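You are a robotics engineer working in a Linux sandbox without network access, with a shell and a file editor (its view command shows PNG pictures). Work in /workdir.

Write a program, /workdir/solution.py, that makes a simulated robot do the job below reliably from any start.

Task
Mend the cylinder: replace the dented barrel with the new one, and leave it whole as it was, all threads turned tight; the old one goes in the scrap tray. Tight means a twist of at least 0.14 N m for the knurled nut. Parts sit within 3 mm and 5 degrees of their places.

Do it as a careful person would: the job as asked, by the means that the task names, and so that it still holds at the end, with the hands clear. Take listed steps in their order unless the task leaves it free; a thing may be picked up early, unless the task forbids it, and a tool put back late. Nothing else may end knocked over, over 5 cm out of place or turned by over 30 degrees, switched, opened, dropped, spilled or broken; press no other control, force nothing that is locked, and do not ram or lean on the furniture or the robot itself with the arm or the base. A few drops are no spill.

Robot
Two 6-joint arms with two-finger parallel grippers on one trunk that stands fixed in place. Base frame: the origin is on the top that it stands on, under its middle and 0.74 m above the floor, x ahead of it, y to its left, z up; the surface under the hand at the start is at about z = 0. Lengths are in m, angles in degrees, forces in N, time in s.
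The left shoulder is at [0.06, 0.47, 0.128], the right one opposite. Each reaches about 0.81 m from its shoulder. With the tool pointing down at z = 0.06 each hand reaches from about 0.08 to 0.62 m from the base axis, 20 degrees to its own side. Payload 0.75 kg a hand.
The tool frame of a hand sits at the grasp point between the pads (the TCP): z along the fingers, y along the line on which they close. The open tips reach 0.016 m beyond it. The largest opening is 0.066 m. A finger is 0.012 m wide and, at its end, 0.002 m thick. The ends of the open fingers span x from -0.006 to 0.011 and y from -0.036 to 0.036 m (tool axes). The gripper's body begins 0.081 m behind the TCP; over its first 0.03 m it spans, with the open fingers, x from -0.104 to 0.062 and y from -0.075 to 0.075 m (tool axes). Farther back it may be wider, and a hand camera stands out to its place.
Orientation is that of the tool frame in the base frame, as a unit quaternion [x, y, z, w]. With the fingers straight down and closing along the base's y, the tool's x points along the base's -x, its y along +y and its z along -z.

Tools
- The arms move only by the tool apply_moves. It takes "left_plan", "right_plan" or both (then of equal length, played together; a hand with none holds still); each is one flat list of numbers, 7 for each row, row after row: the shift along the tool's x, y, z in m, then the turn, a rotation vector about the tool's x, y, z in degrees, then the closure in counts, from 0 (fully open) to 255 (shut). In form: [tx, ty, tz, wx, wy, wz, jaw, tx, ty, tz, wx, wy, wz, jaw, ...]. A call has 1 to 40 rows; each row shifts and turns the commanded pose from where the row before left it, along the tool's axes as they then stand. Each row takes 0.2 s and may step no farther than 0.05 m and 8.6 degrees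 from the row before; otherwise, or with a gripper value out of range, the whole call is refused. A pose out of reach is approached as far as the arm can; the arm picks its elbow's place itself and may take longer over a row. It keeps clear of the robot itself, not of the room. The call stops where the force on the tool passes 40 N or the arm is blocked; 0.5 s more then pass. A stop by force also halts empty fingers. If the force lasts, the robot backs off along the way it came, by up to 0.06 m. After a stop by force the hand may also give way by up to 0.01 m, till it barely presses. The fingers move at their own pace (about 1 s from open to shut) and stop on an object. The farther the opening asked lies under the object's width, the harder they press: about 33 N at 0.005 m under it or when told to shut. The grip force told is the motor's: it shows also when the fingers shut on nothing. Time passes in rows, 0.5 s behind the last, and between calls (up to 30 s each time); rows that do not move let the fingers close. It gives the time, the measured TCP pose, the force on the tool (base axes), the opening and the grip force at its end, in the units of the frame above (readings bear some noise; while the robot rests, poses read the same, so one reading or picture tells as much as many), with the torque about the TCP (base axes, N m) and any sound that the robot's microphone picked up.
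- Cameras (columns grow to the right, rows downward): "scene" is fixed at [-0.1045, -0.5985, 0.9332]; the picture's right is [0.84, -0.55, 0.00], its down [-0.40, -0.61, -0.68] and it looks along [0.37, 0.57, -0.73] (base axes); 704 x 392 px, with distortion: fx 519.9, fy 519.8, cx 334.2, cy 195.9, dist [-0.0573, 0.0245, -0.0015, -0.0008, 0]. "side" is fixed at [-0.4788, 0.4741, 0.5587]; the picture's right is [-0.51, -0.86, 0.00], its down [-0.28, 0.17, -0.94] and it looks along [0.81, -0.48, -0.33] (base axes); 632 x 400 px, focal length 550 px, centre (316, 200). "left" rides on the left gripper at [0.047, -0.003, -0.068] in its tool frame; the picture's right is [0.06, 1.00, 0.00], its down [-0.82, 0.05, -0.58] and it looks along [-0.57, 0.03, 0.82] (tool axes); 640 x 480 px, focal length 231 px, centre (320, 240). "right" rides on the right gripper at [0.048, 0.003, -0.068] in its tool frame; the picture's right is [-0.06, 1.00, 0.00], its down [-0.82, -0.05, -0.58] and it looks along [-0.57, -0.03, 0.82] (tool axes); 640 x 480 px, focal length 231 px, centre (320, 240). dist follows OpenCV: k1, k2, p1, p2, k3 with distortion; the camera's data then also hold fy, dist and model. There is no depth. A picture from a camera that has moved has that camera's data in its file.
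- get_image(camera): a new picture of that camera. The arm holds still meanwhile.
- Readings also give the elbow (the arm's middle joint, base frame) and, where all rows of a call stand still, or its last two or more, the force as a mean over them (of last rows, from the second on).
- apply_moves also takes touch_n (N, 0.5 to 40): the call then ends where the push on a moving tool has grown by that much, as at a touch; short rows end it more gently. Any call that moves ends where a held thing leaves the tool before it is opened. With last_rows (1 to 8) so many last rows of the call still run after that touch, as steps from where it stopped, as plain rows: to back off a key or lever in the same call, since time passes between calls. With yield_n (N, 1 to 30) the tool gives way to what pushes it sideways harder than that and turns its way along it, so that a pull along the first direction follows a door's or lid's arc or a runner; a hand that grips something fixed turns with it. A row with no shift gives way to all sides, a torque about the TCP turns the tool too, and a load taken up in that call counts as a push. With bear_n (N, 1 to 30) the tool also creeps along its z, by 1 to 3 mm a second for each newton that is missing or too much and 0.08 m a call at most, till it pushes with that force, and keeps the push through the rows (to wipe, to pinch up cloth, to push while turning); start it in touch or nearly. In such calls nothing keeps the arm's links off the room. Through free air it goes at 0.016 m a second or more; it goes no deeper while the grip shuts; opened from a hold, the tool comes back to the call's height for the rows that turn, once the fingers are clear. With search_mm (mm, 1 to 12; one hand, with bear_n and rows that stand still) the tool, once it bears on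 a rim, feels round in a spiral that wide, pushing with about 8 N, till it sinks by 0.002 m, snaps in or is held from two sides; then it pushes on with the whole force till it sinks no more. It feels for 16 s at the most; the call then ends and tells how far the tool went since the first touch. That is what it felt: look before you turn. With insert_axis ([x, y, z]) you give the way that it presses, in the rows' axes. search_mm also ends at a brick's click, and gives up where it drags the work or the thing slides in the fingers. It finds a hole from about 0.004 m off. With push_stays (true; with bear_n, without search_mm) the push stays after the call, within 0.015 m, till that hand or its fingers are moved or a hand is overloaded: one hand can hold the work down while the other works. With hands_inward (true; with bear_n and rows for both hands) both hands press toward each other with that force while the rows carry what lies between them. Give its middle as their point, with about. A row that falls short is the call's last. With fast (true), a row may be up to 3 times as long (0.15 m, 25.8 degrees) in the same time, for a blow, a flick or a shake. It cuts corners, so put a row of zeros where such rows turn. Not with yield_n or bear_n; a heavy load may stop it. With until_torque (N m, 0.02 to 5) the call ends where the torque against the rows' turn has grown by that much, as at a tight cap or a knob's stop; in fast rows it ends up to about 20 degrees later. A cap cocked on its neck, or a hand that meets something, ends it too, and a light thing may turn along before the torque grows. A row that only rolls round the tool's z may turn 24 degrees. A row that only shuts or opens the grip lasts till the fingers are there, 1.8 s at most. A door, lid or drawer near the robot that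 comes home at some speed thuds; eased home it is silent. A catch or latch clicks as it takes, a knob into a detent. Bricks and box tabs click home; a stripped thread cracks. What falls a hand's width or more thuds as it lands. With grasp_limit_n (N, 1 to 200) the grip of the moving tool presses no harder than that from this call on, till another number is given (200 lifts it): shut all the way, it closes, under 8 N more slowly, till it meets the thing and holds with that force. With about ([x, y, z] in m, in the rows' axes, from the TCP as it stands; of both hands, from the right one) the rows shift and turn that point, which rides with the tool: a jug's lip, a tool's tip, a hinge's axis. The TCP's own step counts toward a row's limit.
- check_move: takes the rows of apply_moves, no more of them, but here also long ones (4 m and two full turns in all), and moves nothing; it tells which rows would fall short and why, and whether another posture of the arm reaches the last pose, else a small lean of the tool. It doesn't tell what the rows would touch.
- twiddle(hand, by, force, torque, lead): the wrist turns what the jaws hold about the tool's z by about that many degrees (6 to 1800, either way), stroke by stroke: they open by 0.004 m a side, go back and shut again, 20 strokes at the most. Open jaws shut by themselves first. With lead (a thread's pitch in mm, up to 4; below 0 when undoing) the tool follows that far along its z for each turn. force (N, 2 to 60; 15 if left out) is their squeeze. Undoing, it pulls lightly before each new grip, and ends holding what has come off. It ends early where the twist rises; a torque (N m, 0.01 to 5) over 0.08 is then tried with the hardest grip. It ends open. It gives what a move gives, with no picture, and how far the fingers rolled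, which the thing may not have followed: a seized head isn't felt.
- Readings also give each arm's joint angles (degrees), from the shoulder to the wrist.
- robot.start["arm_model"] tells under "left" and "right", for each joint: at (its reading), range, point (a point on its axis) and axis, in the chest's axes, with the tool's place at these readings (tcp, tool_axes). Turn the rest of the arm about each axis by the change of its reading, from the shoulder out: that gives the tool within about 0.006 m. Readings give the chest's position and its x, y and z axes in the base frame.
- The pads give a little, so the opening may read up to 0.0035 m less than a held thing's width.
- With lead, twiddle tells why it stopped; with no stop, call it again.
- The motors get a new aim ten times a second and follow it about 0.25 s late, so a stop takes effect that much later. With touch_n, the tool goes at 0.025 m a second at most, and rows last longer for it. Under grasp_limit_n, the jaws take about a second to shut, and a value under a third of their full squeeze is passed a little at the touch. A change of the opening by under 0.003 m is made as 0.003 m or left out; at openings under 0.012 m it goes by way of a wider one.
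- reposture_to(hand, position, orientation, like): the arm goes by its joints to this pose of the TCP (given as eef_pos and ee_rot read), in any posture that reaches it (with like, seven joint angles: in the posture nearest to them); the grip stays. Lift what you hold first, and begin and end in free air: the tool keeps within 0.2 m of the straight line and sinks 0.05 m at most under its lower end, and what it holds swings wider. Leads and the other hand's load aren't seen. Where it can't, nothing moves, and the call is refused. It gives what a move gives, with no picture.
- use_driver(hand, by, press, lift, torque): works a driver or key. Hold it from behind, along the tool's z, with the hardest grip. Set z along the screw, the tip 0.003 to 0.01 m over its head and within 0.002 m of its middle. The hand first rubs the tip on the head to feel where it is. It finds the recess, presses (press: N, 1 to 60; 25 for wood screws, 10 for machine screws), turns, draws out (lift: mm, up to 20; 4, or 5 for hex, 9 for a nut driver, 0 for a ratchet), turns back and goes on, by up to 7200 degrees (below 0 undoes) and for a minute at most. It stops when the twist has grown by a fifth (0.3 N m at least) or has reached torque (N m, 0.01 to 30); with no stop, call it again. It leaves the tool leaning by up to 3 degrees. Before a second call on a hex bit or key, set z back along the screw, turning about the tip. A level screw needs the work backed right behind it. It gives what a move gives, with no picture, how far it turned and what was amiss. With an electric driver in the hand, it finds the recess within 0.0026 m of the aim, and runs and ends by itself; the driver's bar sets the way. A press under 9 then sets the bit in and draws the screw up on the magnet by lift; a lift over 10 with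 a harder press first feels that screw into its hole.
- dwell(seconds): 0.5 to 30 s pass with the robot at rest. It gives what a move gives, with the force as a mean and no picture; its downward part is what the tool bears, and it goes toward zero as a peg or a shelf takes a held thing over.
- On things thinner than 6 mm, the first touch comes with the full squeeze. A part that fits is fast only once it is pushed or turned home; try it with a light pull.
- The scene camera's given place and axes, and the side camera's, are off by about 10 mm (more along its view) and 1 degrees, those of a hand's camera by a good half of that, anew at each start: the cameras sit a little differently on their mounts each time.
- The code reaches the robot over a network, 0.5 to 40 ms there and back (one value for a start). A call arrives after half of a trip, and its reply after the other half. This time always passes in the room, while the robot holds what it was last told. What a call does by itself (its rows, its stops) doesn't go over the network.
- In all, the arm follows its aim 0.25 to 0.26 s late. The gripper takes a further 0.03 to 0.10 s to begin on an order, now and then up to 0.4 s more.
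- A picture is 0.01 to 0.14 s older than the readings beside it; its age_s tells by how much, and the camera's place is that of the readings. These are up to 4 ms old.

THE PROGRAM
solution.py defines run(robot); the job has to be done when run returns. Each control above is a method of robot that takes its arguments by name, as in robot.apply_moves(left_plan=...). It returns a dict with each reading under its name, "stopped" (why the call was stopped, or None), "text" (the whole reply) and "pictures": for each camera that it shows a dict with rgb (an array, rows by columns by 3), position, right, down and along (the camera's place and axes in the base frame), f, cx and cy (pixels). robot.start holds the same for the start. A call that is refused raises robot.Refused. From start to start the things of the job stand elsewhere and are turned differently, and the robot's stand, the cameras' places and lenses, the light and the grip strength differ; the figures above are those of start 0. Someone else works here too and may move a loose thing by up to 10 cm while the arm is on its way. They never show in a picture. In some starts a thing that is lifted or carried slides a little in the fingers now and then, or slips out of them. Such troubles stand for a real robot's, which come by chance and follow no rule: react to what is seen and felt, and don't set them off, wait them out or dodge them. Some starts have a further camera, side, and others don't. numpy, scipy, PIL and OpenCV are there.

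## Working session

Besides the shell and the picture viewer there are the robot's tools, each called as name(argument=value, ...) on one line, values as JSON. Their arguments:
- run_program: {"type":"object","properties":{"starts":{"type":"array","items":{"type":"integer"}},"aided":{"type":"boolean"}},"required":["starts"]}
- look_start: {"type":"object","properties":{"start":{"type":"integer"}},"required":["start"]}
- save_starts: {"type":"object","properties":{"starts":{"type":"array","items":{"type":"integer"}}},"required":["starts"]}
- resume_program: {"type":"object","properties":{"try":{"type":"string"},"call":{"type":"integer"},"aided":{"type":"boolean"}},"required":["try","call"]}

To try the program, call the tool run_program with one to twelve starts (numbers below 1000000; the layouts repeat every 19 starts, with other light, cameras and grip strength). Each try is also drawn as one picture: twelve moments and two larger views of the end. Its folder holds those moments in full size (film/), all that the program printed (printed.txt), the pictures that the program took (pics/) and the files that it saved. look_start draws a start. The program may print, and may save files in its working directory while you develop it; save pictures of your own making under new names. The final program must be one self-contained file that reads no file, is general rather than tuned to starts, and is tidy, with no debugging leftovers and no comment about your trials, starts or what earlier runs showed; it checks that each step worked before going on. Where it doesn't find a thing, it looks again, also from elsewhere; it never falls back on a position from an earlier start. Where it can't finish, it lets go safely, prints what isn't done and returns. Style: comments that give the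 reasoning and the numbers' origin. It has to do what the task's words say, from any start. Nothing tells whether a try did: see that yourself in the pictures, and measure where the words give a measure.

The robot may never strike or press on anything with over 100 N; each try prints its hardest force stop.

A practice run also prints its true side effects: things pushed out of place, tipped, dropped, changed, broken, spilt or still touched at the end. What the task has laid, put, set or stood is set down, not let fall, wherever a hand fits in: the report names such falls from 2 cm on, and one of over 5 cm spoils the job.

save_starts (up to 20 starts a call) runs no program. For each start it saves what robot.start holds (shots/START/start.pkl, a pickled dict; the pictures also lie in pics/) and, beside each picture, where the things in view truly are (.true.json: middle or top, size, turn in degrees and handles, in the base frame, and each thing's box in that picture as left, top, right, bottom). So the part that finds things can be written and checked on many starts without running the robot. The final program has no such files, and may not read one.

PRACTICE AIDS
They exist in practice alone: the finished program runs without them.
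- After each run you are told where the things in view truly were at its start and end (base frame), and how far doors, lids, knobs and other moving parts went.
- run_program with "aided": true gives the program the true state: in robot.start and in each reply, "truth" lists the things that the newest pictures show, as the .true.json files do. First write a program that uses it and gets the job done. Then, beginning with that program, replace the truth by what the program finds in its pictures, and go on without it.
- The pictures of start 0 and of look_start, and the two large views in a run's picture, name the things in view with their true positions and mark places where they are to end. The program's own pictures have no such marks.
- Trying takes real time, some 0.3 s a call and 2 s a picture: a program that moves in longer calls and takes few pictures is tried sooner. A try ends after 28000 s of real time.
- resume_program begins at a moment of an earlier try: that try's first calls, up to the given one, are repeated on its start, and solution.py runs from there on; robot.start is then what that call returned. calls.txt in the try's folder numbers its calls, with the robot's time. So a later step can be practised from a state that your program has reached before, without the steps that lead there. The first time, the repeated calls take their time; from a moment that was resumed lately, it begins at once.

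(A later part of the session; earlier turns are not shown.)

run_program(starts=[212,213,214,215,216,217,218,219,220,221,222,223])

```text
start 212: the program ran to its end; ended at 1429 s after 870 calls; force stops 0; side effects: none; picture: runs/045_start212/film.png
truly, at the start (base frame, m): new barrel middle [0.149, 0.111, 0.035], turned -29.0 degrees; end cover middle [0.235, 0.125, 0.149], turned -90.0 degrees; knurled nut middle [0.212, 0.148, 0.17], turned -90.0 degrees; knurled nut middle [0.258, 0.148, 0.17], turned -90.0 degrees; knurled nut middle [0.212, 0.102, 0.17], turned -90.0 degrees; knurled nut middle [0.258, 0.102, 0.17], turned -90.0 degrees; dented barrel middle [0.235, 0.125, 0.105], turned -90.0 degrees; scrap tray top [0.237, -0.172, 0.004], turned -123.0 degrees; blue parts tray middle [0.255, 0.445, 0.008], turned -90.0 degrees; leaflet middle [0.524, 0.049, 0.133], turned -82.0 degrees; scrap tray middle [0.237, -0.172, 0.018], turned -123.0 degrees
truly, at the end (base frame, m): new barrel middle [0.235, 0.125, 0.105], turned 29.0 degrees; end cover middle [0.235, 0.125, 0.148], turned -90.0 degrees; knurled nut middle [0.212, 0.148, 0.17], turned 4.0 degrees; knurled nut middle [0.258, 0.148, 0.17], turned 37.0 degrees; knurled nut middle [0.212, 0.102, 0.17], turned 31.0 degrees; knurled nut middle [0.258, 0.102, 0.17], turned 41.0 degrees; dented barrel middle [0.238, -0.176, 0.039], turned 15.0 degrees; scrap tray top [0.237, -0.172, 0.004], turned -123.0 degrees; blue parts tray middle [0.256, 0.445, 0.008], turned -90.0 degrees; scrap tray middle [0.237, -0.172, 0.018], turned -123.0 degrees
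The new barrel is in, all four nuts are tight, and the dented barrel is in the scrap tray.

start 213: the program ran to its end; ended at 1370 s after 795 calls; force stops 0; side effects: none; picture: runs/045_start213/film.png
truly, at the start (base frame, m): new barrel middle [0.29, 0.124, 0.035], turned -133.0 degrees; end cover middle [0.185, -0.025, 0.149], turned -90.0 degrees; knurled nut middle [0.162, -0.002, 0.17], turned -90.0 degrees; knurled nut middle [0.208, -0.002, 0.17], turned -90.0 degrees; knurled nut middle [0.162, -0.048, 0.17], turned -90.0 degrees; knurled nut middle [0.208, -0.048, 0.17], turned -90.0 degrees; dented barrel middle [0.185, -0.025, 0.105], turned -90.0 degrees; scrap tray top [0.089, -0.203, 0.004], turned -96.0 degrees; leaflet middle [0.484, -0.139, 0.133], turned -88.0 degrees; scrap tray middle [0.089, -0.203, 0.018], turned -96.0 degrees; blue parts tray middle [0.205, 0.295, 0.008], turned -90.0 degrees
truly, at the end (base frame, m): new barrel middle [0.185, -0.025, 0.105], turned -165.0 degrees; end cover middle [0.185, -0.025, 0.148], turned -90.0 degrees; knurled nut middle [0.162, -0.002, 0.17], turned -15.0 degrees; knurled nut middle [0.208, -0.002, 0.17], turned 34.0 degrees; knurled nut middle [0.162, -0.048, 0.17], turned 54.0 degrees; knurled nut middle [0.208, -0.048, 0.17], turned 53.0 degrees; dented barrel middle [0.09, -0.203, 0.039], turned -57.0 degrees; scrap tray top [0.089, -0.203, 0.004], turned -96.0 degrees; blue parts tray middle [0.205, 0.295, 0.008], turned -90.0 degrees
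The new barrel is in, all four nuts are tight, and the dented barrel is in the scrap tray.

start 214: the program ran to its end; ended at 1455 s after 856 calls; force stops 0; side effects: none; picture: runs/045_start214/film.png
truly, at the start (base frame, m): new barrel middle [0.374, 0.068, 0.035], turned 3.0 degrees; end cover middle [0.235, 0.125, 0.149], turned -90.0 degrees; knurled nut middle [0.212, 0.148, 0.17], turned -90.0 degrees; knurled nut middle [0.258, 0.148, 0.17], turned -90.0 degrees; knurled nut middle [0.212, 0.102, 0.17], turned -90.0 degrees; knurled nut middle [0.258, 0.102, 0.17], turned -90.0 degrees; dented barrel middle [0.235, 0.125, 0.105], turned -90.0 degrees; scrap tray top [0.139, -0.159, 0.004], turned -87.0 degrees; leaflet middle [0.587, 0.13, 0.133], turned -91.0 degrees; blue parts tray middle [0.255, 0.445, 0.008], turned -90.0 degrees
truly, at the end (base frame, m): new barrel middle [0.235, 0.124, 0.105], turned -36.0 degrees; end cover middle [0.235, 0.125, 0.148], turned -90.0 degrees; knurled nut middle [0.212, 0.148, 0.17], turned -15.0 degrees; knurled nut middle [0.258, 0.148, 0.17], turned 37.0 degrees; knurled nut middle [0.212, 0.102, 0.17], turned 43.0 degrees; knurled nut middle [0.258, 0.102, 0.17], turned 25.0 degrees; dented barrel middle [0.143, -0.163, 0.039], turned -27.0 degrees; scrap tray top [0.139, -0.159, 0.004], turned -87.0 degrees; blue parts tray middle [0.255, 0.445, 0.008], turned -90.0 degrees
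the nut 3 is not where it was; looking again
The new barrel is in, all four nuts are tight, and the dented barrel is in the scrap tray.

start 215: the program ran to its end; ended at 1387 s after 837 calls; force stops 0; side effects: none; picture: runs/045_start215/film.png
truly, at the start (base frame, m): new barrel middle [0.045, 0.178, 0.035], turned -60.0 degrees; end cover middle [0.235, 0.125, 0.149], turned -90.0 degrees; knurled nut middle [0.212, 0.148, 0.17], turned -90.0 degrees; knurled nut middle [0.258, 0.148, 0.17], turned -90.0 degrees; knurled nut middle [0.212, 0.102, 0.17], turned -90.0 degrees; knurled nut middle [0.258, 0.102, 0.17], turned -90.0 degrees; dented barrel middle [0.235, 0.125, 0.105], turned -90.0 degrees; scrap tray top [0.174, -0.162, 0.004], turned -94.0 degrees; blue parts tray middle [0.255, 0.445, 0.008], turned -90.0 degrees; leaflet middle [0.503, 0.181, 0.133], turned -107.0 degrees
truly, at the end (base frame, m): new barrel middle [0.235, 0.125, 0.105], turned -69.0 degrees; end cover middle [0.235, 0.125, 0.148], turned -90.0 degrees; knurled nut middle [0.212, 0.148, 0.17], turned 33.0 degrees; knurled nut middle [0.258, 0.148, 0.17], turned 35.0 degrees; knurled nut middle [0.212, 0.102, 0.17], turned 22.0 degrees; knurled nut middle [0.258, 0.102, 0.17], turned 27.0 degrees; dented barrel middle [0.175, -0.163, 0.039], turned -100.0 degrees; scrap tray top [0.174, -0.162, 0.004], turned -94.0 degrees; blue parts tray middle [0.255, 0.445, 0.008], turned -90.0 degrees; leaflet middle [0.503, 0.181, 0.133], turned -107.0 degrees
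The new barrel is in, all four nuts are tight, and the dented barrel is in the scrap tray.

start 216: the program ran to its end; ended at 1406 s after 835 calls; force stops 0; side effects: none; picture: runs/045_start216/film.png
truly, at the start (base frame, m): new barrel middle [0.133, 0.096, 0.035], turned 112.0 degrees; end cover middle [0.235, 0.025, 0.149], turned -90.0 degrees; knurled nut middle [0.212, 0.048, 0.17], turned -90.0 degrees; knurled nut middle [0.258, 0.048, 0.17], turned -90.0 degrees; knurled nut middle [0.212, 0.002, 0.17], turned -90.0 degrees; knurled nut middle [0.258, 0.002, 0.17], turned -90.0 degrees; dented barrel middle [0.235, 0.025, 0.105], turned -90.0 degrees; scrap tray top [0.25, -0.25, 0.004], turned -77.0 degrees; scrap tray middle [0.25, -0.25, 0.018], turned -77.0 degrees; leaflet middle [0.595, 0.106, 0.133], turned -99.0 degrees; blue parts tray middle [0.255, 0.345, 0.008], turned -90.0 degrees
truly, at the end (base frame, m): new barrel middle [0.235, 0.024, 0.105], turned 122.0 degrees; end cover middle [0.235, 0.025, 0.148], turned -90.0 degrees; knurled nut middle [0.212, 0.048, 0.17], turned 29.0 degrees; knurled nut middle [0.258, 0.048, 0.17], turned 39.0 degrees; knurled nut middle [0.212, 0.002, 0.17], turned 32.0 degrees; knurled nut middle [0.258, 0.002, 0.17], turned 22.0 degrees; dented barrel middle [0.252, -0.248, 0.039], turned -132.0 degrees; scrap tray top [0.25, -0.25, 0.004], turned -77.0 degrees; blue parts tray middle [0.255, 0.345, 0.008], turned -90.0 degrees; scrap tray middle [0.25, -0.25, 0.018], turned -77.0 degrees
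The new barrel is in, all four nuts are tight, and the dented barrel is in the scrap tray.

start 217: the program ran to its end; ended at 1732 s after 1003 calls; force stops 0; side effects: none; picture: runs/045_start217/film.png
truly, at the start (base frame, m): new barrel middle [0.176, 0.126, 0.035], turned 127.0 degrees; end cover middle [0.185, -0.025, 0.149], turned -90.0 degrees; knurled nut middle [0.162, -0.002, 0.17], turned -90.0 degrees; knurled nut middle [0.208, -0.002, 0.17], turned -90.0 degrees; knurled nut middle [0.162, -0.048, 0.17], turned -90.0 degrees; knurled nut middle [0.208, -0.048, 0.17], turned -90.0 degrees; dented barrel middle [0.185, -0.025, 0.105], turned -90.0 degrees; scrap tray top [0.23, -0.218, 0.004], turned -111.0 degrees; leaflet middle [0.479, -0.15, 0.133], turned -88.0 degrees; scrap tray middle [0.23, -0.218, 0.018], turned -111.0 degrees; blue parts tray middle [0.205, 0.295, 0.008], turned -90.0 degrees
truly, at the end (base frame, m): 
stopped in row 9 (right hand): the held thing left the tool; the commanded pose is now the measured one; looking again
stopped in row 2 (right hand): the arm was blocked (forearm on something outside); the commanded pose is now the measured one; looking again
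the nut 3 does not go onto the cylinder; looking again
stopped in row 2 (right hand): the arm was blocked (forearm on something outside); the commanded pose is now the measured one; looking again
stopped in row 2 (right hand): the arm was blocked (forearm on something outside); the commanded pose is now the measured one; looking again
the nut 3 does not go onto the cylinder; looking again
stopped in row 2 (right hand): the arm was blocked (forearm on something outside); the commanded pose is now the measured one; looking again
stopped in row 2 (right hand): the arm was blocked (forearm on something outside); the commanded pose is now the measured one; looking again
Cannot finish: gave up on the nut 3. Not done: nut 3 onto the cylinder; nut 4 onto the cylinder; nut 1 tightened once more; nut 2 tightened once more; nut 3 tightened once more; nut 4 tightened once more.

start 218: the program ran to its end; ended at 1376 s after 793 calls; force stops 0; side effects: none; picture: runs/045_start218/film.png
truly, at the start (base frame, m): new barrel middle [0.322, 0.047, 0.035], turned -112.0 degrees; end cover middle [0.235, 0.125, 0.149], turned -90.0 degrees; knurled nut middle [0.212, 0.148, 0.17], turned -90.0 degrees; knurled nut middle [0.258, 0.148, 0.17], turned -90.0 degrees; knurled nut middle [0.212, 0.102, 0.17], turned -90.0 degrees; knurled nut middle [0.258, 0.102, 0.17], turned -90.0 degrees; dented barrel middle [0.235, 0.125, 0.105], turned -90.0 degrees; scrap tray top [0.162, -0.163, 0.004], turned -82.0 degrees; leaflet middle [0.504, 0.21, 0.133], turned -88.0 degrees; blue parts tray middle [0.255, 0.445, 0.008], turned -90.0 degrees
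truly, at the end (base frame, m): new barrel middle [0.235, 0.125, 0.105], turned -125.0 degrees; end cover middle [0.235, 0.124, 0.148], turned -90.0 degrees; knurled nut middle [0.212, 0.148, 0.17], turned -1.0 degrees; knurled nut middle [0.258, 0.148, 0.17], turned -38.0 degrees; knurled nut middle [0.212, 0.102, 0.17], turned 54.0 degrees; knurled nut middle [0.258, 0.102, 0.17], turned 4.0 degrees; dented barrel middle [0.161, -0.165, 0.039], turned -23.0 degrees; scrap tray top [0.162, -0.163, 0.004], turned -82.0 degrees; blue parts tray middle [0.255, 0.445, 0.008], turned -90.0 degrees; leaflet middle [0.504, 0.21, 0.133], turned -88.0 degrees
The new barrel is in, all four nuts are tight, and the dented barrel is in the scrap tray.

start 219: the program ran to its end; ended at 1413 s after 859 calls; force stops 0; side effects: none; picture: runs/045_start219/film.png
truly, at the start (base frame, m): new barrel middle [0.327, 0.123, 0.035], turned -169.0 degrees; end cover middle [0.235, 0.025, 0.149], turned -90.0 degrees; knurled nut middle [0.212, 0.048, 0.17], turned -90.0 degrees; knurled nut middle [0.258, 0.048, 0.17], turned -90.0 degrees; knurled nut middle [0.212, 0.002, 0.17], turned -90.0 degrees; knurled nut middle [0.258, 0.002, 0.17], turned -90.0 degrees; dented barrel middle [0.235, 0.025, 0.105], turned -90.0 degrees; scrap tray top [0.154, -0.158, 0.004], turned -110.0 degrees; scrap tray middle [0.154, -0.158, 0.018], turned -110.0 degrees; blue parts tray middle [0.255, 0.345, 0.008], turned -90.0 degrees; leaflet middle [0.589, 0.135, 0.133], turned -91.0 degrees
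truly, at the end (base frame, m): new barrel middle [0.235, 0.025, 0.105], turned 164.0 degrees; end cover middle [0.235, 0.025, 0.148], turned -90.0 degrees; knurled nut middle [0.212, 0.048, 0.17], turned 28.0 degrees; knurled nut middle [0.258, 0.048, 0.17], turned 35.0 degrees; knurled nut middle [0.212, 0.002, 0.17], turned 33.0 degrees; knurled nut middle [0.258, 0.002, 0.17], turned 24.0 degrees; dented barrel middle [0.156, -0.157, 0.039], turned -107.0 degrees; scrap tray top [0.154, -0.158, 0.004], turned -110.0 degrees; blue parts tray middle [0.258, 0.343, 0.008], turned -90.0 degrees
The new barrel is in, all four nuts are tight, and the dented barrel is in the scrap tray.

start 220: the program ran to its end; ended at 1710 s after 1005 calls; force stops 0; side effects: none; picture: runs/045_start220/film.png
truly, at the start (base frame, m): new barrel middle [0.33, 0.116, 0.035], turned -7.0 degrees; end cover middle [0.235, 0.025, 0.149], turned -90.0 degrees; knurled nut middle [0.212, 0.048, 0.17], turned -90.0 degrees; knurled nut middle [0.258, 0.048, 0.17], turned -90.0 degrees; knurled nut middle [0.212, 0.002, 0.17], turned -90.0 degrees; knurled nut middle [0.258, 0.002, 0.17], turned -90.0 degrees; dented barrel middle [0.235, 0.025, 0.105], turned -90.0 degrees; scrap tray top [0.275, -0.236, 0.004], turned -59.0 degrees; scrap tray middle [0.275, -0.236, 0.018], turned -59.0 degrees; leaflet middle [0.556, 0.068, 0.133], turned -89.0 degrees; blue parts tray middle [0.255, 0.345, 0.008], turned -90.0 degrees
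truly, at the end (base frame, m): new barrel middle [0.235, 0.025, 0.105], turned -28.0 degrees; end cover middle [0.235, 0.025, 0.148], turned -91.0 degrees; knurled nut middle [0.212, 0.048, 0.17], turned 3.0 degrees; knurled nut middle [0.258, 0.048, 0.17], turned -131.0 degrees; knurled nut middle [0.212, 0.002, 0.17], turned 18.0 degrees; knurled nut middle [0.258, 0.002, 0.17], turned -32.0 degrees; dented barrel middle [0.273, -0.232, 0.039], turned -132.0 degrees; scrap tray top [0.275, -0.235, 0.004], turned -59.0 degrees; blue parts tray middle [0.255, 0.345, 0.008], turned -90.0 degrees; scrap tray middle [0.275, -0.235, 0.018], turned -59.0 degrees
stopped in row 12 (left hand): the held thing left the tool; the commanded pose is now the measured one; looking again
stopped in row 9 (left hand): the held thing left the tool; the commanded pose is now the measured one; looking again
the nut 3 is not where it was; looking again
The new barrel is in, all four nuts are tight, and the dented barrel is in the scrap tray.

start 221: the program ran to its end; ended at 1335 s after 769 calls; force stops 0; side effects: none; picture: runs/045_start221/film.png
truly, at the start (base frame, m): new barrel middle [0.333, 0.11, 0.035], turned -66.0 degrees; end cover middle [0.235, 0.125, 0.149], turned -90.0 degrees; knurled nut middle [0.212, 0.148, 0.17], turned -90.0 degrees; knurled nut middle [0.258, 0.148, 0.17], turned -90.0 degrees; knurled nut middle [0.212, 0.102, 0.17], turned -90.0 degrees; knurled nut middle [0.258, 0.102, 0.17], turned -90.0 degrees; dented barrel middle [0.235, 0.125, 0.105], turned -90.0 degrees; scrap tray top [0.225, -0.17, 0.004], turned -97.0 degrees; blue parts tray middle [0.255, 0.445, 0.008], turned -90.0 degrees; leaflet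 middle [0.552, 0.024, 0.133], turned -80.0 degrees; scrap tray middle [0.225, -0.17, 0.018], turned -97.0 degrees
truly, at the end (base frame, m): new barrel middle [0.235, 0.125, 0.105], turned -123.0 degrees; end cover middle [0.235, 0.125, 0.148], turned -90.0 degrees; knurled nut middle [0.212, 0.148, 0.17], turned 69.0 degrees; knurled nut middle [0.258, 0.148, 0.17], turned -25.0 degrees; knurled nut middle [0.212, 0.102, 0.17], turned 35.0 degrees; knurled nut middle [0.258, 0.102, 0.17], turned 17.0 degrees; dented barrel middle [0.226, -0.173, 0.039], turned -75.0 degrees; scrap tray top [0.225, -0.17, 0.004], turned -97.0 degrees; blue parts tray middle [0.257, 0.445, 0.008], turned -90.0 degrees; scrap tray middle [0.225, -0.17, 0.018], turned -97.0 degrees
The new barrel is in, all four nuts are tight, and the dented barrel is in the scrap tray.

start 222: the program ran to its end; ended at 1513 s after 932 calls; force stops 0; side effects: none; picture: runs/045_start222/film.png
truly, at the start (base frame, m): new barrel middle [0.089, 0.168, 0.035], turned 77.0 degrees; end cover middle [0.235, 0.075, 0.149], turned -90.0 degrees; knurled nut middle [0.212, 0.098, 0.17], turned -90.0 degrees; knurled nut middle [0.258, 0.098, 0.17], turned -90.0 degrees; knurled nut middle [0.212, 0.052, 0.17], turned -90.0 degrees; knurled nut middle [0.258, 0.052, 0.17], turned -90.0 degrees; dented barrel middle [0.235, 0.075, 0.105], turned -90.0 degrees; scrap tray top [0.136, -0.129, 0.004], turned -90.0 degrees; blue parts tray middle [0.255, 0.395, 0.008], turned -90.0 degrees; leaflet middle [0.516, 0.134, 0.133], turned -89.0 degrees
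truly, at the end (base frame, m): new barrel middle [0.235, 0.074, 0.105], turned 128.0 degrees; end cover middle [0.235, 0.075, 0.148], turned -90.0 degrees; knurled nut middle [0.212, 0.098, 0.17], turned 38.0 degrees; knurled nut middle [0.258, 0.098, 0.17], turned 47.0 degrees; knurled nut middle [0.212, 0.052, 0.17], turned 32.0 degrees; knurled nut middle [0.258, 0.052, 0.17], turned 36.0 degrees; dented barrel middle [0.135, -0.132, 0.039], turned -116.0 degrees; scrap tray top [0.136, -0.129, 0.004], turned -90.0 degrees; blue parts tray middle [0.256, 0.394, 0.008], turned -90.0 degrees
the new barrel is not where it was; looking again
the end cover is not where it was; looking again
The new barrel is in, all four nuts are tight, and the dented barrel is in the scrap tray.

start 223: the program ran to its end; ended at 1357 s after 794 calls; force stops 0; side effects: none; picture: runs/045_start223/film.png
truly, at the start (base frame, m): new barrel middle [0.097, 0.154, 0.035], turned -128.0 degrees; end cover middle [0.235, 0.125, 0.149], turned -90.0 degrees; knurled nut middle [0.212, 0.148, 0.17], turned -90.0 degrees; knurled nut middle [0.258, 0.148, 0.17], turned -90.0 degrees; knurled nut middle [0.212, 0.102, 0.17], turned -90.0 degrees; knurled nut middle [0.258, 0.102, 0.17], turned -90.0 degrees; dented barrel middle [0.235, 0.125, 0.105], turned -90.0 degrees; scrap tray top [0.163, -0.111, 0.004], turned -89.0 degrees; blue parts tray middle [0.255, 0.445, 0.008], turned -90.0 degrees
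truly, at the end (base frame, m): new barrel middle [0.235, 0.125, 0.105], turned -65.0 degrees; end cover middle [0.235, 0.125, 0.148], turned -90.0 degrees; knurled nut middle [0.212, 0.148, 0.17], turned 33.0 degrees; knurled nut middle [0.258, 0.148, 0.17], turned 33.0 degrees; knurled nut middle [0.212, 0.102, 0.17], turned 24.0 degrees; knurled nut middle [0.258, 0.102, 0.17], turned 30.0 degrees; dented barrel middle [0.161, -0.112, 0.039], turned -116.0 degrees; scrap tray top [0.163, -0.111, 0.004], turned -89.0 degrees; blue parts tray middle [0.255, 0.445, 0.008], turned -90.0 degrees
The new barrel is in, all four nuts are tight, and the dented barrel is in the scrap tray.
```

```bash
cd /workdir; ls; cmp solution.py final_045.py && echo same; ls runs | tail -30; ls runs/045_start217 | head -30; wc -l src/*.py final.py
```

```text
__pycache__
an1.py
an2.py
an3.py
an4.py
an5.py
an6.py
an7.py
an8.py
ba.pkl
ba.py
boot.py
build.py
cal0.py
cal1.pkl
cal1.py
cal2.pkl
cal2.py
cal3.py
cal4.py
core.py
dev.py
dev0.py
dh.py
dv.py
e1.py
e2.py
e3.py
ed.py
ex1.py
ex2.py
fake.py
fakeall.py
final.py
final_044.py
final_045.py
kin0.py
lay.py
lg.py
lk.py
m1.py
m2.py
mkcp.py
mont.py
ov.py
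pics
pics.py
replay.py
runs
sh.sh
shots
slides.py
solution.py
src
src_021
src_025
src_026
src_027
src_031
src_036
src_040
src_044
src_old1
src_old2
start0
summ.py
summ2.py
t1.py
t10.py
t11.py
t12.py
t13.py
t14.py
t15.py
t16.py
t17.py
t18.py
t19.py
t2.py
t20.py
t21.py
t22.py
t23.py
t24.py
t25.py
t26.py
t27.py
t28.py
t29.py
t3.py
t4.py
t5.py
t6.py
t7.py
t8.py
t9.py
v
same
042_start149
042_start150
042_start155
042_start157
042_start158
043_start142
044_start200
044_start201
044_start202
044_start203
044_start204
044_start205
044_start206
044_start207
044_start208
044_start209
044_start210
044_start211
045_start212
045_start213
045_start214
045_start215
045_start216
045_start217
045_start218
045_start219
045_start220
045_start221
045_start222
045_start223
calls.txt
film
film.png
pics
printed.txt
solution.py
    90 src/p0_head.py
   271 src/p1_edges.py
    49 src/p2_shapes.py
   407 src/p3_hand.py
   129 src/p4_bench.py
   296 src/p5_things.py
   241 src/p6_plan.py
   508 src/p7_job.py
  1996 final.py
  3987 total
```

```bash
cd /workdir; cat runs/045_start217/printed.txt
```

```text
stopped in row 9 (right hand): the held thing left the tool; the commanded pose is now the measured one; looking again
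stopped in row 2 (right hand): the arm was blocked (forearm on something outside); the commanded pose is now the measured one; looking again
the nut 3 does not go onto the cylinder; looking again
stopped in row 2 (right hand): the arm was blocked (forearm on something outside); the commanded pose is now the measured one; looking again
stopped in row 2 (right hand): the arm was blocked (forearm on something outside); the commanded pose is now the measured one; looking again
the nut 3 does not go onto the cylinder; looking again
stopped in row 2 (right hand): the arm was blocked (forearm on something outside); the commanded pose is now the measured one; looking again
stopped in row 2 (right hand): the arm was blocked (forearm on something outside); the commanded pose is now the measured one; looking again
Cannot finish: gave up on the nut 3. Not done: nut 3 onto the cylinder; nut 4 onto the cylinder; nut 1 tightened once more; nut 2 tightened once more; nut 3 tightened once more; nut 4 tightened once more.
```

View /workdir/runs/045_start217/film.png

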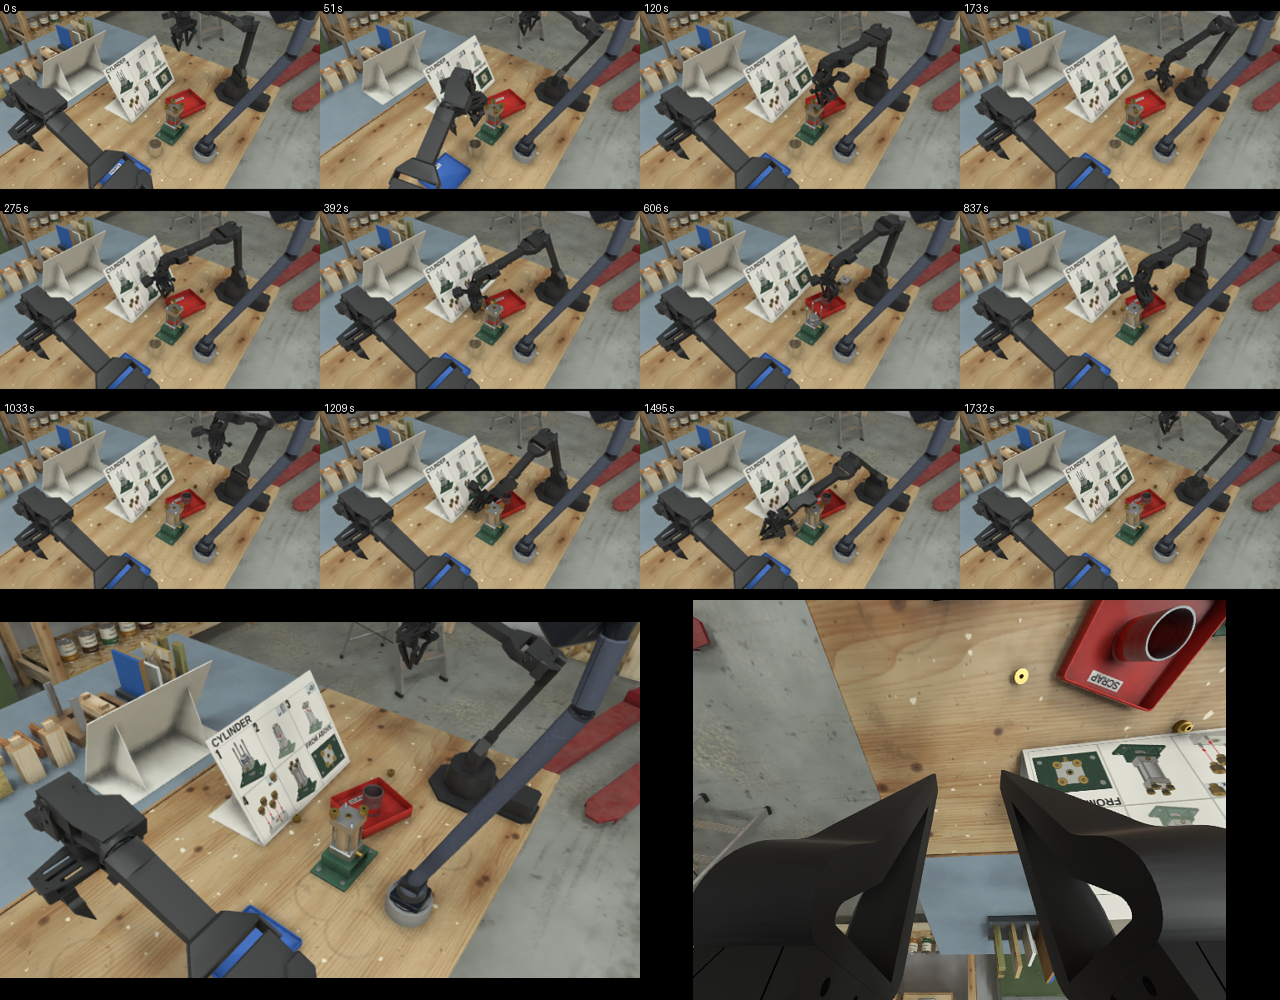

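```bash
cd /workdir; cat src/p6_plan.py
```

```text
# ---------------------------------------------------------------- choosing grasps, spots and routes

TURNS = np.arange(0, 360, 3)
SPINS = np.array([spin(turn) for turn in TURNS])
MARGINS = {0: math.inf, 5: 4.0, 10: 3.0, 20: 1.0, 30: 0.3}   # what it costs to come nearer than so many mm to anything

# The gripper from the front is a cross (data sheet and pictures of it), here as boxes between two corners: the rail,
# the bar and wrist behind it, the camera on one side and a spare housing on the other.
BOXES = np.array([[(-22, -75, -110), (22, 75, -72)], [(-35, -39, -230), (35, 39, -85)],
                  [(35, -15, -125), (66, 15, -54)], [(-104, -22, -125), (-35, 22, -96)]]) * MM


def lattice(xs, ys, zs):
    return np.array([(x, y, z) for x in xs for y in ys for z in zs])


def box_points(low, high):
    """Points over a box's front, and down its four long edges."""
    xs, ys, zs = [np.linspace(a, b, 1 + math.ceil((b - a) / 0.016)) for a, b in zip(low, high)]
    return np.r_[lattice(xs, ys, zs[-1:]), lattice(xs[[0, -1]], ys[[0, -1]], zs[:-1:2])]


BODY = np.concatenate([box_points(*box) for box in BOXES])
FINGER = np.r_[lattice((-2, 8), (0, 2), [16]), lattice((-8, 12), (0, 9), [0]), lattice((-14, 15), (2, 16), [-17]),
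               lattice((-21, 0, 22), (4, 19), [-30]), lattice((-27, -9, 9, 27), (6, 21), [-43])] * MM
ROD_POINTS = lattice((-23, 23), (-23, 23), range(BARREL_SEAT, ROD_TOP + 1, 20)) * MM


def hand_points(gap):
    finger = FINGER + [0, gap / 2, 0]
    return np.r_[finger, finger * [1, -1, 1], BODY]


def carried(tools, points):
    return points @ tools[:, :3, :3].transpose(0, 2, 1) + tools[:, None, :3, 3]


def padded(skyline, mm):
    heights = grow(skyline, mm * MM)
    return heights + (heights > 0.005) * min(mm, 15) * MM


def headroom(skyline, points):
    """How far each set of points could sink before one of them meets the skyline."""
    return (points[..., 2] - skyline[cell_of(points)]).min(1)


def wrist_from_shoulder(hand, tools):
    return tools[:, :3, 3] - hand.hand_length * tools[:, :3, 2] - hand.shoulder


def wrist_angles(hand, tools, wrist):
    """The sine of the angle by which the fingers point below the forearm, and about what the last two joints read, in degrees.

    Upper arm and forearm are about equally long.
    """
    out = np.linalg.norm(wrist[:, :2], axis=1)
    slant = np.arctan2(wrist[:, 2], out) - np.arccos(np.minimum(np.linalg.norm(wrist, axis=1) / hand.arm_length, 1))
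    forearm = np.c_[wrist[:, :2] * (np.cos(slant) / out)[:, None], np.sin(slant)]
    hinge = np.cross(forearm, tools[:, :3, 2])
    bend = (hinge * np.cross(UP, wrist)).sum(1) / out
    pitch = np.arctan2(np.linalg.norm(hinge, axis=1), (forearm * tools[:, :3, 2]).sum(1))
    roll = np.arctan2((hinge * tools[:, :3, 0]).sum(1), (hinge * tools[:, :3, 1]).sum(1))
    return bend, np.degrees(pitch), abs(np.degrees(roll))


class Planner:
    """Plans for one part on the bench as it now stands. A grasp is the tool's pose in the part's frame."""

    def __init__(self, bench, part=None):
        self.bench, self.part = bench, part
        self.skyline = bench.skyline(without=part)
        # The map is too coarse for grasps close beside the rods, so their distance is reckoned apart.
        no_rods = np.where(self.skyline == ROD_TOP * MM, BARREL_SEAT * MM, self.skyline)
        self.padded = {mm: padded(no_rods, mm) for mm in MARGINS}

    def costs(self, hand, T, mounted, grasp):
        """How awkward each of TURNS is for holding the part at T and lifting it clear."""
        part = self.part
        tools = T @ SPINS @ grasp.pose
        wrist = wrist_from_shoulder(hand, tools)
        lifted = wrist + part.way_out(T, mounted) * UP
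        slack = hand.arm_length - np.linalg.norm(lifted, axis=1)
        (bend, _, roll), pitch = wrist_angles(hand, tools, wrist), wrist_angles(hand, tools, lifted)[1]
        # Where the hand comes into line with the forearm, the wrist's joints have to whirl round.
        cost = np.maximum(0.05 - slack, 0) / 0.015 + roll / 150 + 6 * np.maximum(0.45 - bend, 0)
        fit = (slack > 0.012) & (roll < 158) & (pitch < 120) & (bend > 0.2) & (np.linalg.norm(wrist[:, :2], axis=1) > 0.16)
        fit &= hand.waist_for(wrist) < WAIST - math.radians(0.3 if mounted and part.play else 0.8)
        if part.square or mounted and not part.play:
            fit &= (TURNS % 90 == 0) & (not grasp.by_wall)
        if tip_of(T) == 90:
            # The fingers close on the level; round a barrel they may slant by 30 degrees and still pass it on their way down.
            slant = abs(tools[:, 2, 1])
            fit &= (slant < (0.51 if part.tube else 0.07 if part.square else 0.03)) & (tools[:, 2, 2] < -0.6)
            cost += 8 * slant
        # What has failed from one side is rather tried from another.
        cost += 1.5 * sum(tools[:, :3, 0] @ tried > 0.94 for tried in part.tried)
        cost[~fit], tools = math.inf, tools[fit]
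        if not fit.any():
            return cost
        # Squared up to the cylinder, the fingers pass between the rods more closely than the map can tell.
        points = carried(tools, BODY if mounted else hand_points(grasp.opening))
        body, tips = points[:, -len(BODY):, 2].min(1), points[..., 2].min(1) - part.span(T)[0]
        own_base = np.linalg.norm(points[..., :2] - hand.shoulder[:2], axis=2).min(1) < 0.085
        cost[fit] += np.select([own_base | (body < 5 * MM) | (tips < 1 * MM) & (not mounted), body < 15 * MM], [math.inf, 1.5])
        for mm, price in MARGINS.items():
            cost[fit] += np.where(headroom(self.padded[mm], points) < 0, price, 0)
        rods = ((move(self.bench.stand, ROD_POINTS) - tools[:, None, :3, 3]) @ tools[:, :3, :3])[:, :, None]
        gap = np.linalg.norm(np.maximum(np.maximum(BOXES[:, 0] - rods, rods - BOXES[:, 1]), 0), axis=3).min((1, 2)) - 3 * MM
        cost[fit] += np.where(gap < 2.5 * MM, math.inf, np.maximum(0.04 / np.maximum(gap, MM) - 1.3, 0))
        return cost

    def placing(self, hand, grasp, turn, goals):
        """The cost and the pose of the best way to put the part at one of the goals; the cover keeps its turn."""
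        best = (math.inf, None)
        for rank, goal in enumerate(goals):
            if 0.04 * rank < best[0]:
                cost = self.costs(hand, goal, goal is self.part.seat, grasp) + 0.04 * rank
                k = turn // 3 if self.part.square and not tip_of(self.part.pose) else cost.argmin()
                best = min(best, (cost[k], goal @ SPINS[k]), key=first)
        return best

    def takings(self, hands, T, mounted):
        """The ways to take the part from T as (cost, hand, turn, grasp), the best first."""
        ways = []
        for rank, hand in enumerate(hands):
            for grasp in self.part.grasps(T, mounted):
                cost = self.costs(hand, T, mounted, grasp) + grasp.price + rank
                ways += [(cost[k], hand, TURNS[k], grasp) for k in np.argsort(cost)[:4 if self.part.square else 1] if cost[k] < math.inf]
        return sorted(ways, key=first)

    def best_of(self, ways, goals):
        """The way of taking that is cheapest together with putting the part at one of the goals."""
        best = (math.inf, None, None, None)
        for cost, hand, turn, grasp in ways:
            if cost < best[0]:
                best = min(best, (cost + self.placing(hand, grasp, turn, goals)[0], hand, turn, grasp), key=first)
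        return best

    def spots(self, hands, near, count, spacing, in_tray=False):
        """Places where the part can stand with room for the fingers: in the parts tray, or else those nearest to a point."""
        bench, part = self.bench, self.part
        free = CELL * ndimage.distance_transform_edt(self.skyline < 0.005) > part.radius + 0.026
        free &= CELL * ndimage.distance_transform_edt(self.skyline < 0.1) > 0.085
        free &= np.any([(abs(footprint(pose(hand.shoulder), 0, 0) - 0.36) < 0.17)
                        & (hand.waist_for(CELLS - hand.shoulder[:2]) < WAIST - math.radians(2)) for hand in hands], axis=0)
        spots, distance = [], footprint(pose(near), 0, 0)
        if in_tray and bench.parts_tray.pose is not None:
            slots = [bench.parts_tray.pose @ shift(1.35 * x * MM, 1.2 * y * MM) for x, y in CORNERS]
            spots = [T for T in slots if free[cell_of(T[:3, 3])]]
        free &= (bench.floors() == 0) & (not spots)
        while free.any() and len(spots) < count:
            spots.append(shift(*CELLS.reshape(-1, 2)[np.where(free, distance, math.inf).argmin()]) @ spin(heading(part.seat)))
            free &= footprint(spots[-1], 0, 0) > spacing
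        return [bench.on_floor(part, T) for T in spots]

    def transfer(self, hands, ways, goals):
        """The hand, turn and grasp for the next leg, and that leg's goals: a stop on the way, if no one grasp serves both ends."""
        part = self.part
        best = self.righting(hands, ways) if tip_of(part.pose) else (*self.best_of(ways, goals), goals)
        for rank, stop in enumerate(self.spots(hands, part.middle, 80, 0.03) if best[0] > 6 and not tip_of(part.pose) else []):
            cost, *leg = self.best_of(ways, [stop])
            cost += 1 + 0.03 * rank
            if cost + 0.5 < best[0]:
                best = min(best, (cost + self.best_of(self.takings(hands, stop, False), goals[:3])[0], *leg, [stop]), key=first)
        if best[1] is None:
            raise Trouble(f"no hand can move the {part.name} from where it is")
        return best[1:]

    def laying(self, hands, ways, tip):
        """The best way to put the part down nearby at this tip, counting the grasp that has to follow."""
        part, best = self.part, (math.inf, None)
        for rank, spot in enumerate(self.spots(hands, part.middle, 24, 0.04)):
            if tip == tip_of(part.pose) and norm(spot[:2, 3] - part.middle[:2]) < 0.03:
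                continue
            for yaw in range(0, 360, 30) if tip == 90 else [0]:
                stop = about(move(spot, part.centre), spin(yaw) @ tipped(tip)) @ spot
                stop = shift(z=-part.span(stop)[0]) @ stop
                cost, *leg = self.best_of(ways, [stop])
                cost += 0.05 * rank
                if cost + 1 < best[0]:
                    onward = [way[0] for way in self.takings(hands, stop, False) if tip == 0 or way[3].tilt < tip - 44]
                    best = min(best, (cost + min(onward, default=math.inf), *leg, [stop]), key=first)
        return best

    def righting(self, hands, ways):
        """A fallen part gets a quarter turn: taken with the hand 45 degrees to one side, put down with it 45 to the other.

        Where there is no room to take it like that, it is first laid somewhere else.
        """
        tip = tip_of(self.part.pose)
        suited = [way for way in ways if way[3].tilt < tip - 44]
        turned, moved_first = self.laying(hands, suited, tip - 90), self.laying(hands, ways, tip)
        return moved_first if turned[1] is None or moved_first[0] + 2 < suited[0][0] else turned

    def rolling(self, hands):
        """A fallen part that no hand can get round is rolled into the open under the shut fingertips, as one rolls a pencil.

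        Returns the hand, its grasp and its poses, which carry the tips from 35 degrees behind the crest to as far before it.
        """
        part, best = self.part, (math.inf, None)
        radius, angles = part.width / 2, np.radians(np.linspace(-35, 35, 12))
        for side in (1, -1) if lean(part.pose) > 82 and not part.square else ():
            way = side * radius * np.cross(part.pose[:3, 2], UP)
            tips = part.middle + np.outer(angles - angles[0] + np.sin(angles), way) + np.outer(np.cos(angles), radius * UP)
            onward = math.inf
            for rolls in (1, 2, 3):
                there = pose(rolls * np.ptp(angles) * way) @ part.pose
                if headroom(self.skyline, carried(there[None], part.hull))[0] < -5 * MM:
                    break
                onward = min([onward] + [taking[0] + 10 * rolls for taking in self.takings(hands, there, False)])
            for hand in hands if onward < math.inf else ():
                for tilt in range(-45, 46, 15):
                    grasp = Grasp(shift(z=tips[0, 2]) @ FLIP @ tipped(tilt) @ shift(-3 * MM, 0, -TIP), 0.0, 0.0)
                    cost = onward + abs(tilt) / 15 + sum(self.costs(hand, shift(*tip[:2]), False, grasp) for tip in tips[[0, -1]])
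                    tool = shift(z=-tips[0, 2]) @ SPINS[cost.argmin()] @ grasp.pose
                    best = min(best, (cost.min(), hand, grasp, np.array([pose(tip) @ tool for tip in tips])), key=first)
        if best[1] is None:
            raise Trouble(f"no hand reaches the {part.name}")
        return best[1:]

    def route(self, hand, T):
        """Tool poses from over the hand's place to over T, high enough to clear everything yet within reach."""
        points = hand_points(hand.gap if hand.part else WIDEST)
        if hand.part:
            points = np.r_[points, move(hand.hold, hand.part.hull)]
        # Any loose thing may have been moved into the way.
        skyline = np.maximum(padded(self.skyline, 20), TALL + 10 * MM)
        straight = hand.line_to(T, 0.02)
        share = np.linspace(0, 1, len(straight))
        inward = hand.shoulder[:2] - straight[:, :2, 3].mean(0)
        for bow in (0, 0.04, 0.08, 0.12, 0.16):
            tools = straight.copy()
            tools[:, :2, 3] += np.outer(4 * bow * share * (1 - share), inward / norm(inward))
            z, wrist = tools[:, 2, 3], wrist_from_shoulder(hand, tools)
            lowest = ndimage.maximum_filter1d(z - headroom(skyline, carried(tools, points)), 3)
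            highest = z - wrist[:, 2] + np.sqrt(np.maximum((hand.arm_length - 0.004) ** 2 - (wrist[:, :2] ** 2).sum(1), 0))
            if (lowest < np.minimum(highest, 0.36)).all():
                tools[:, 2, 3] = np.maximum(np.minimum(np.maximum(z, lowest.max()), highest - 0.03), lowest)
                return tools
        raise Trouble(f"the {hand.name} hand has no clear way to {np.round(T[:3, 3], 3)}")
```

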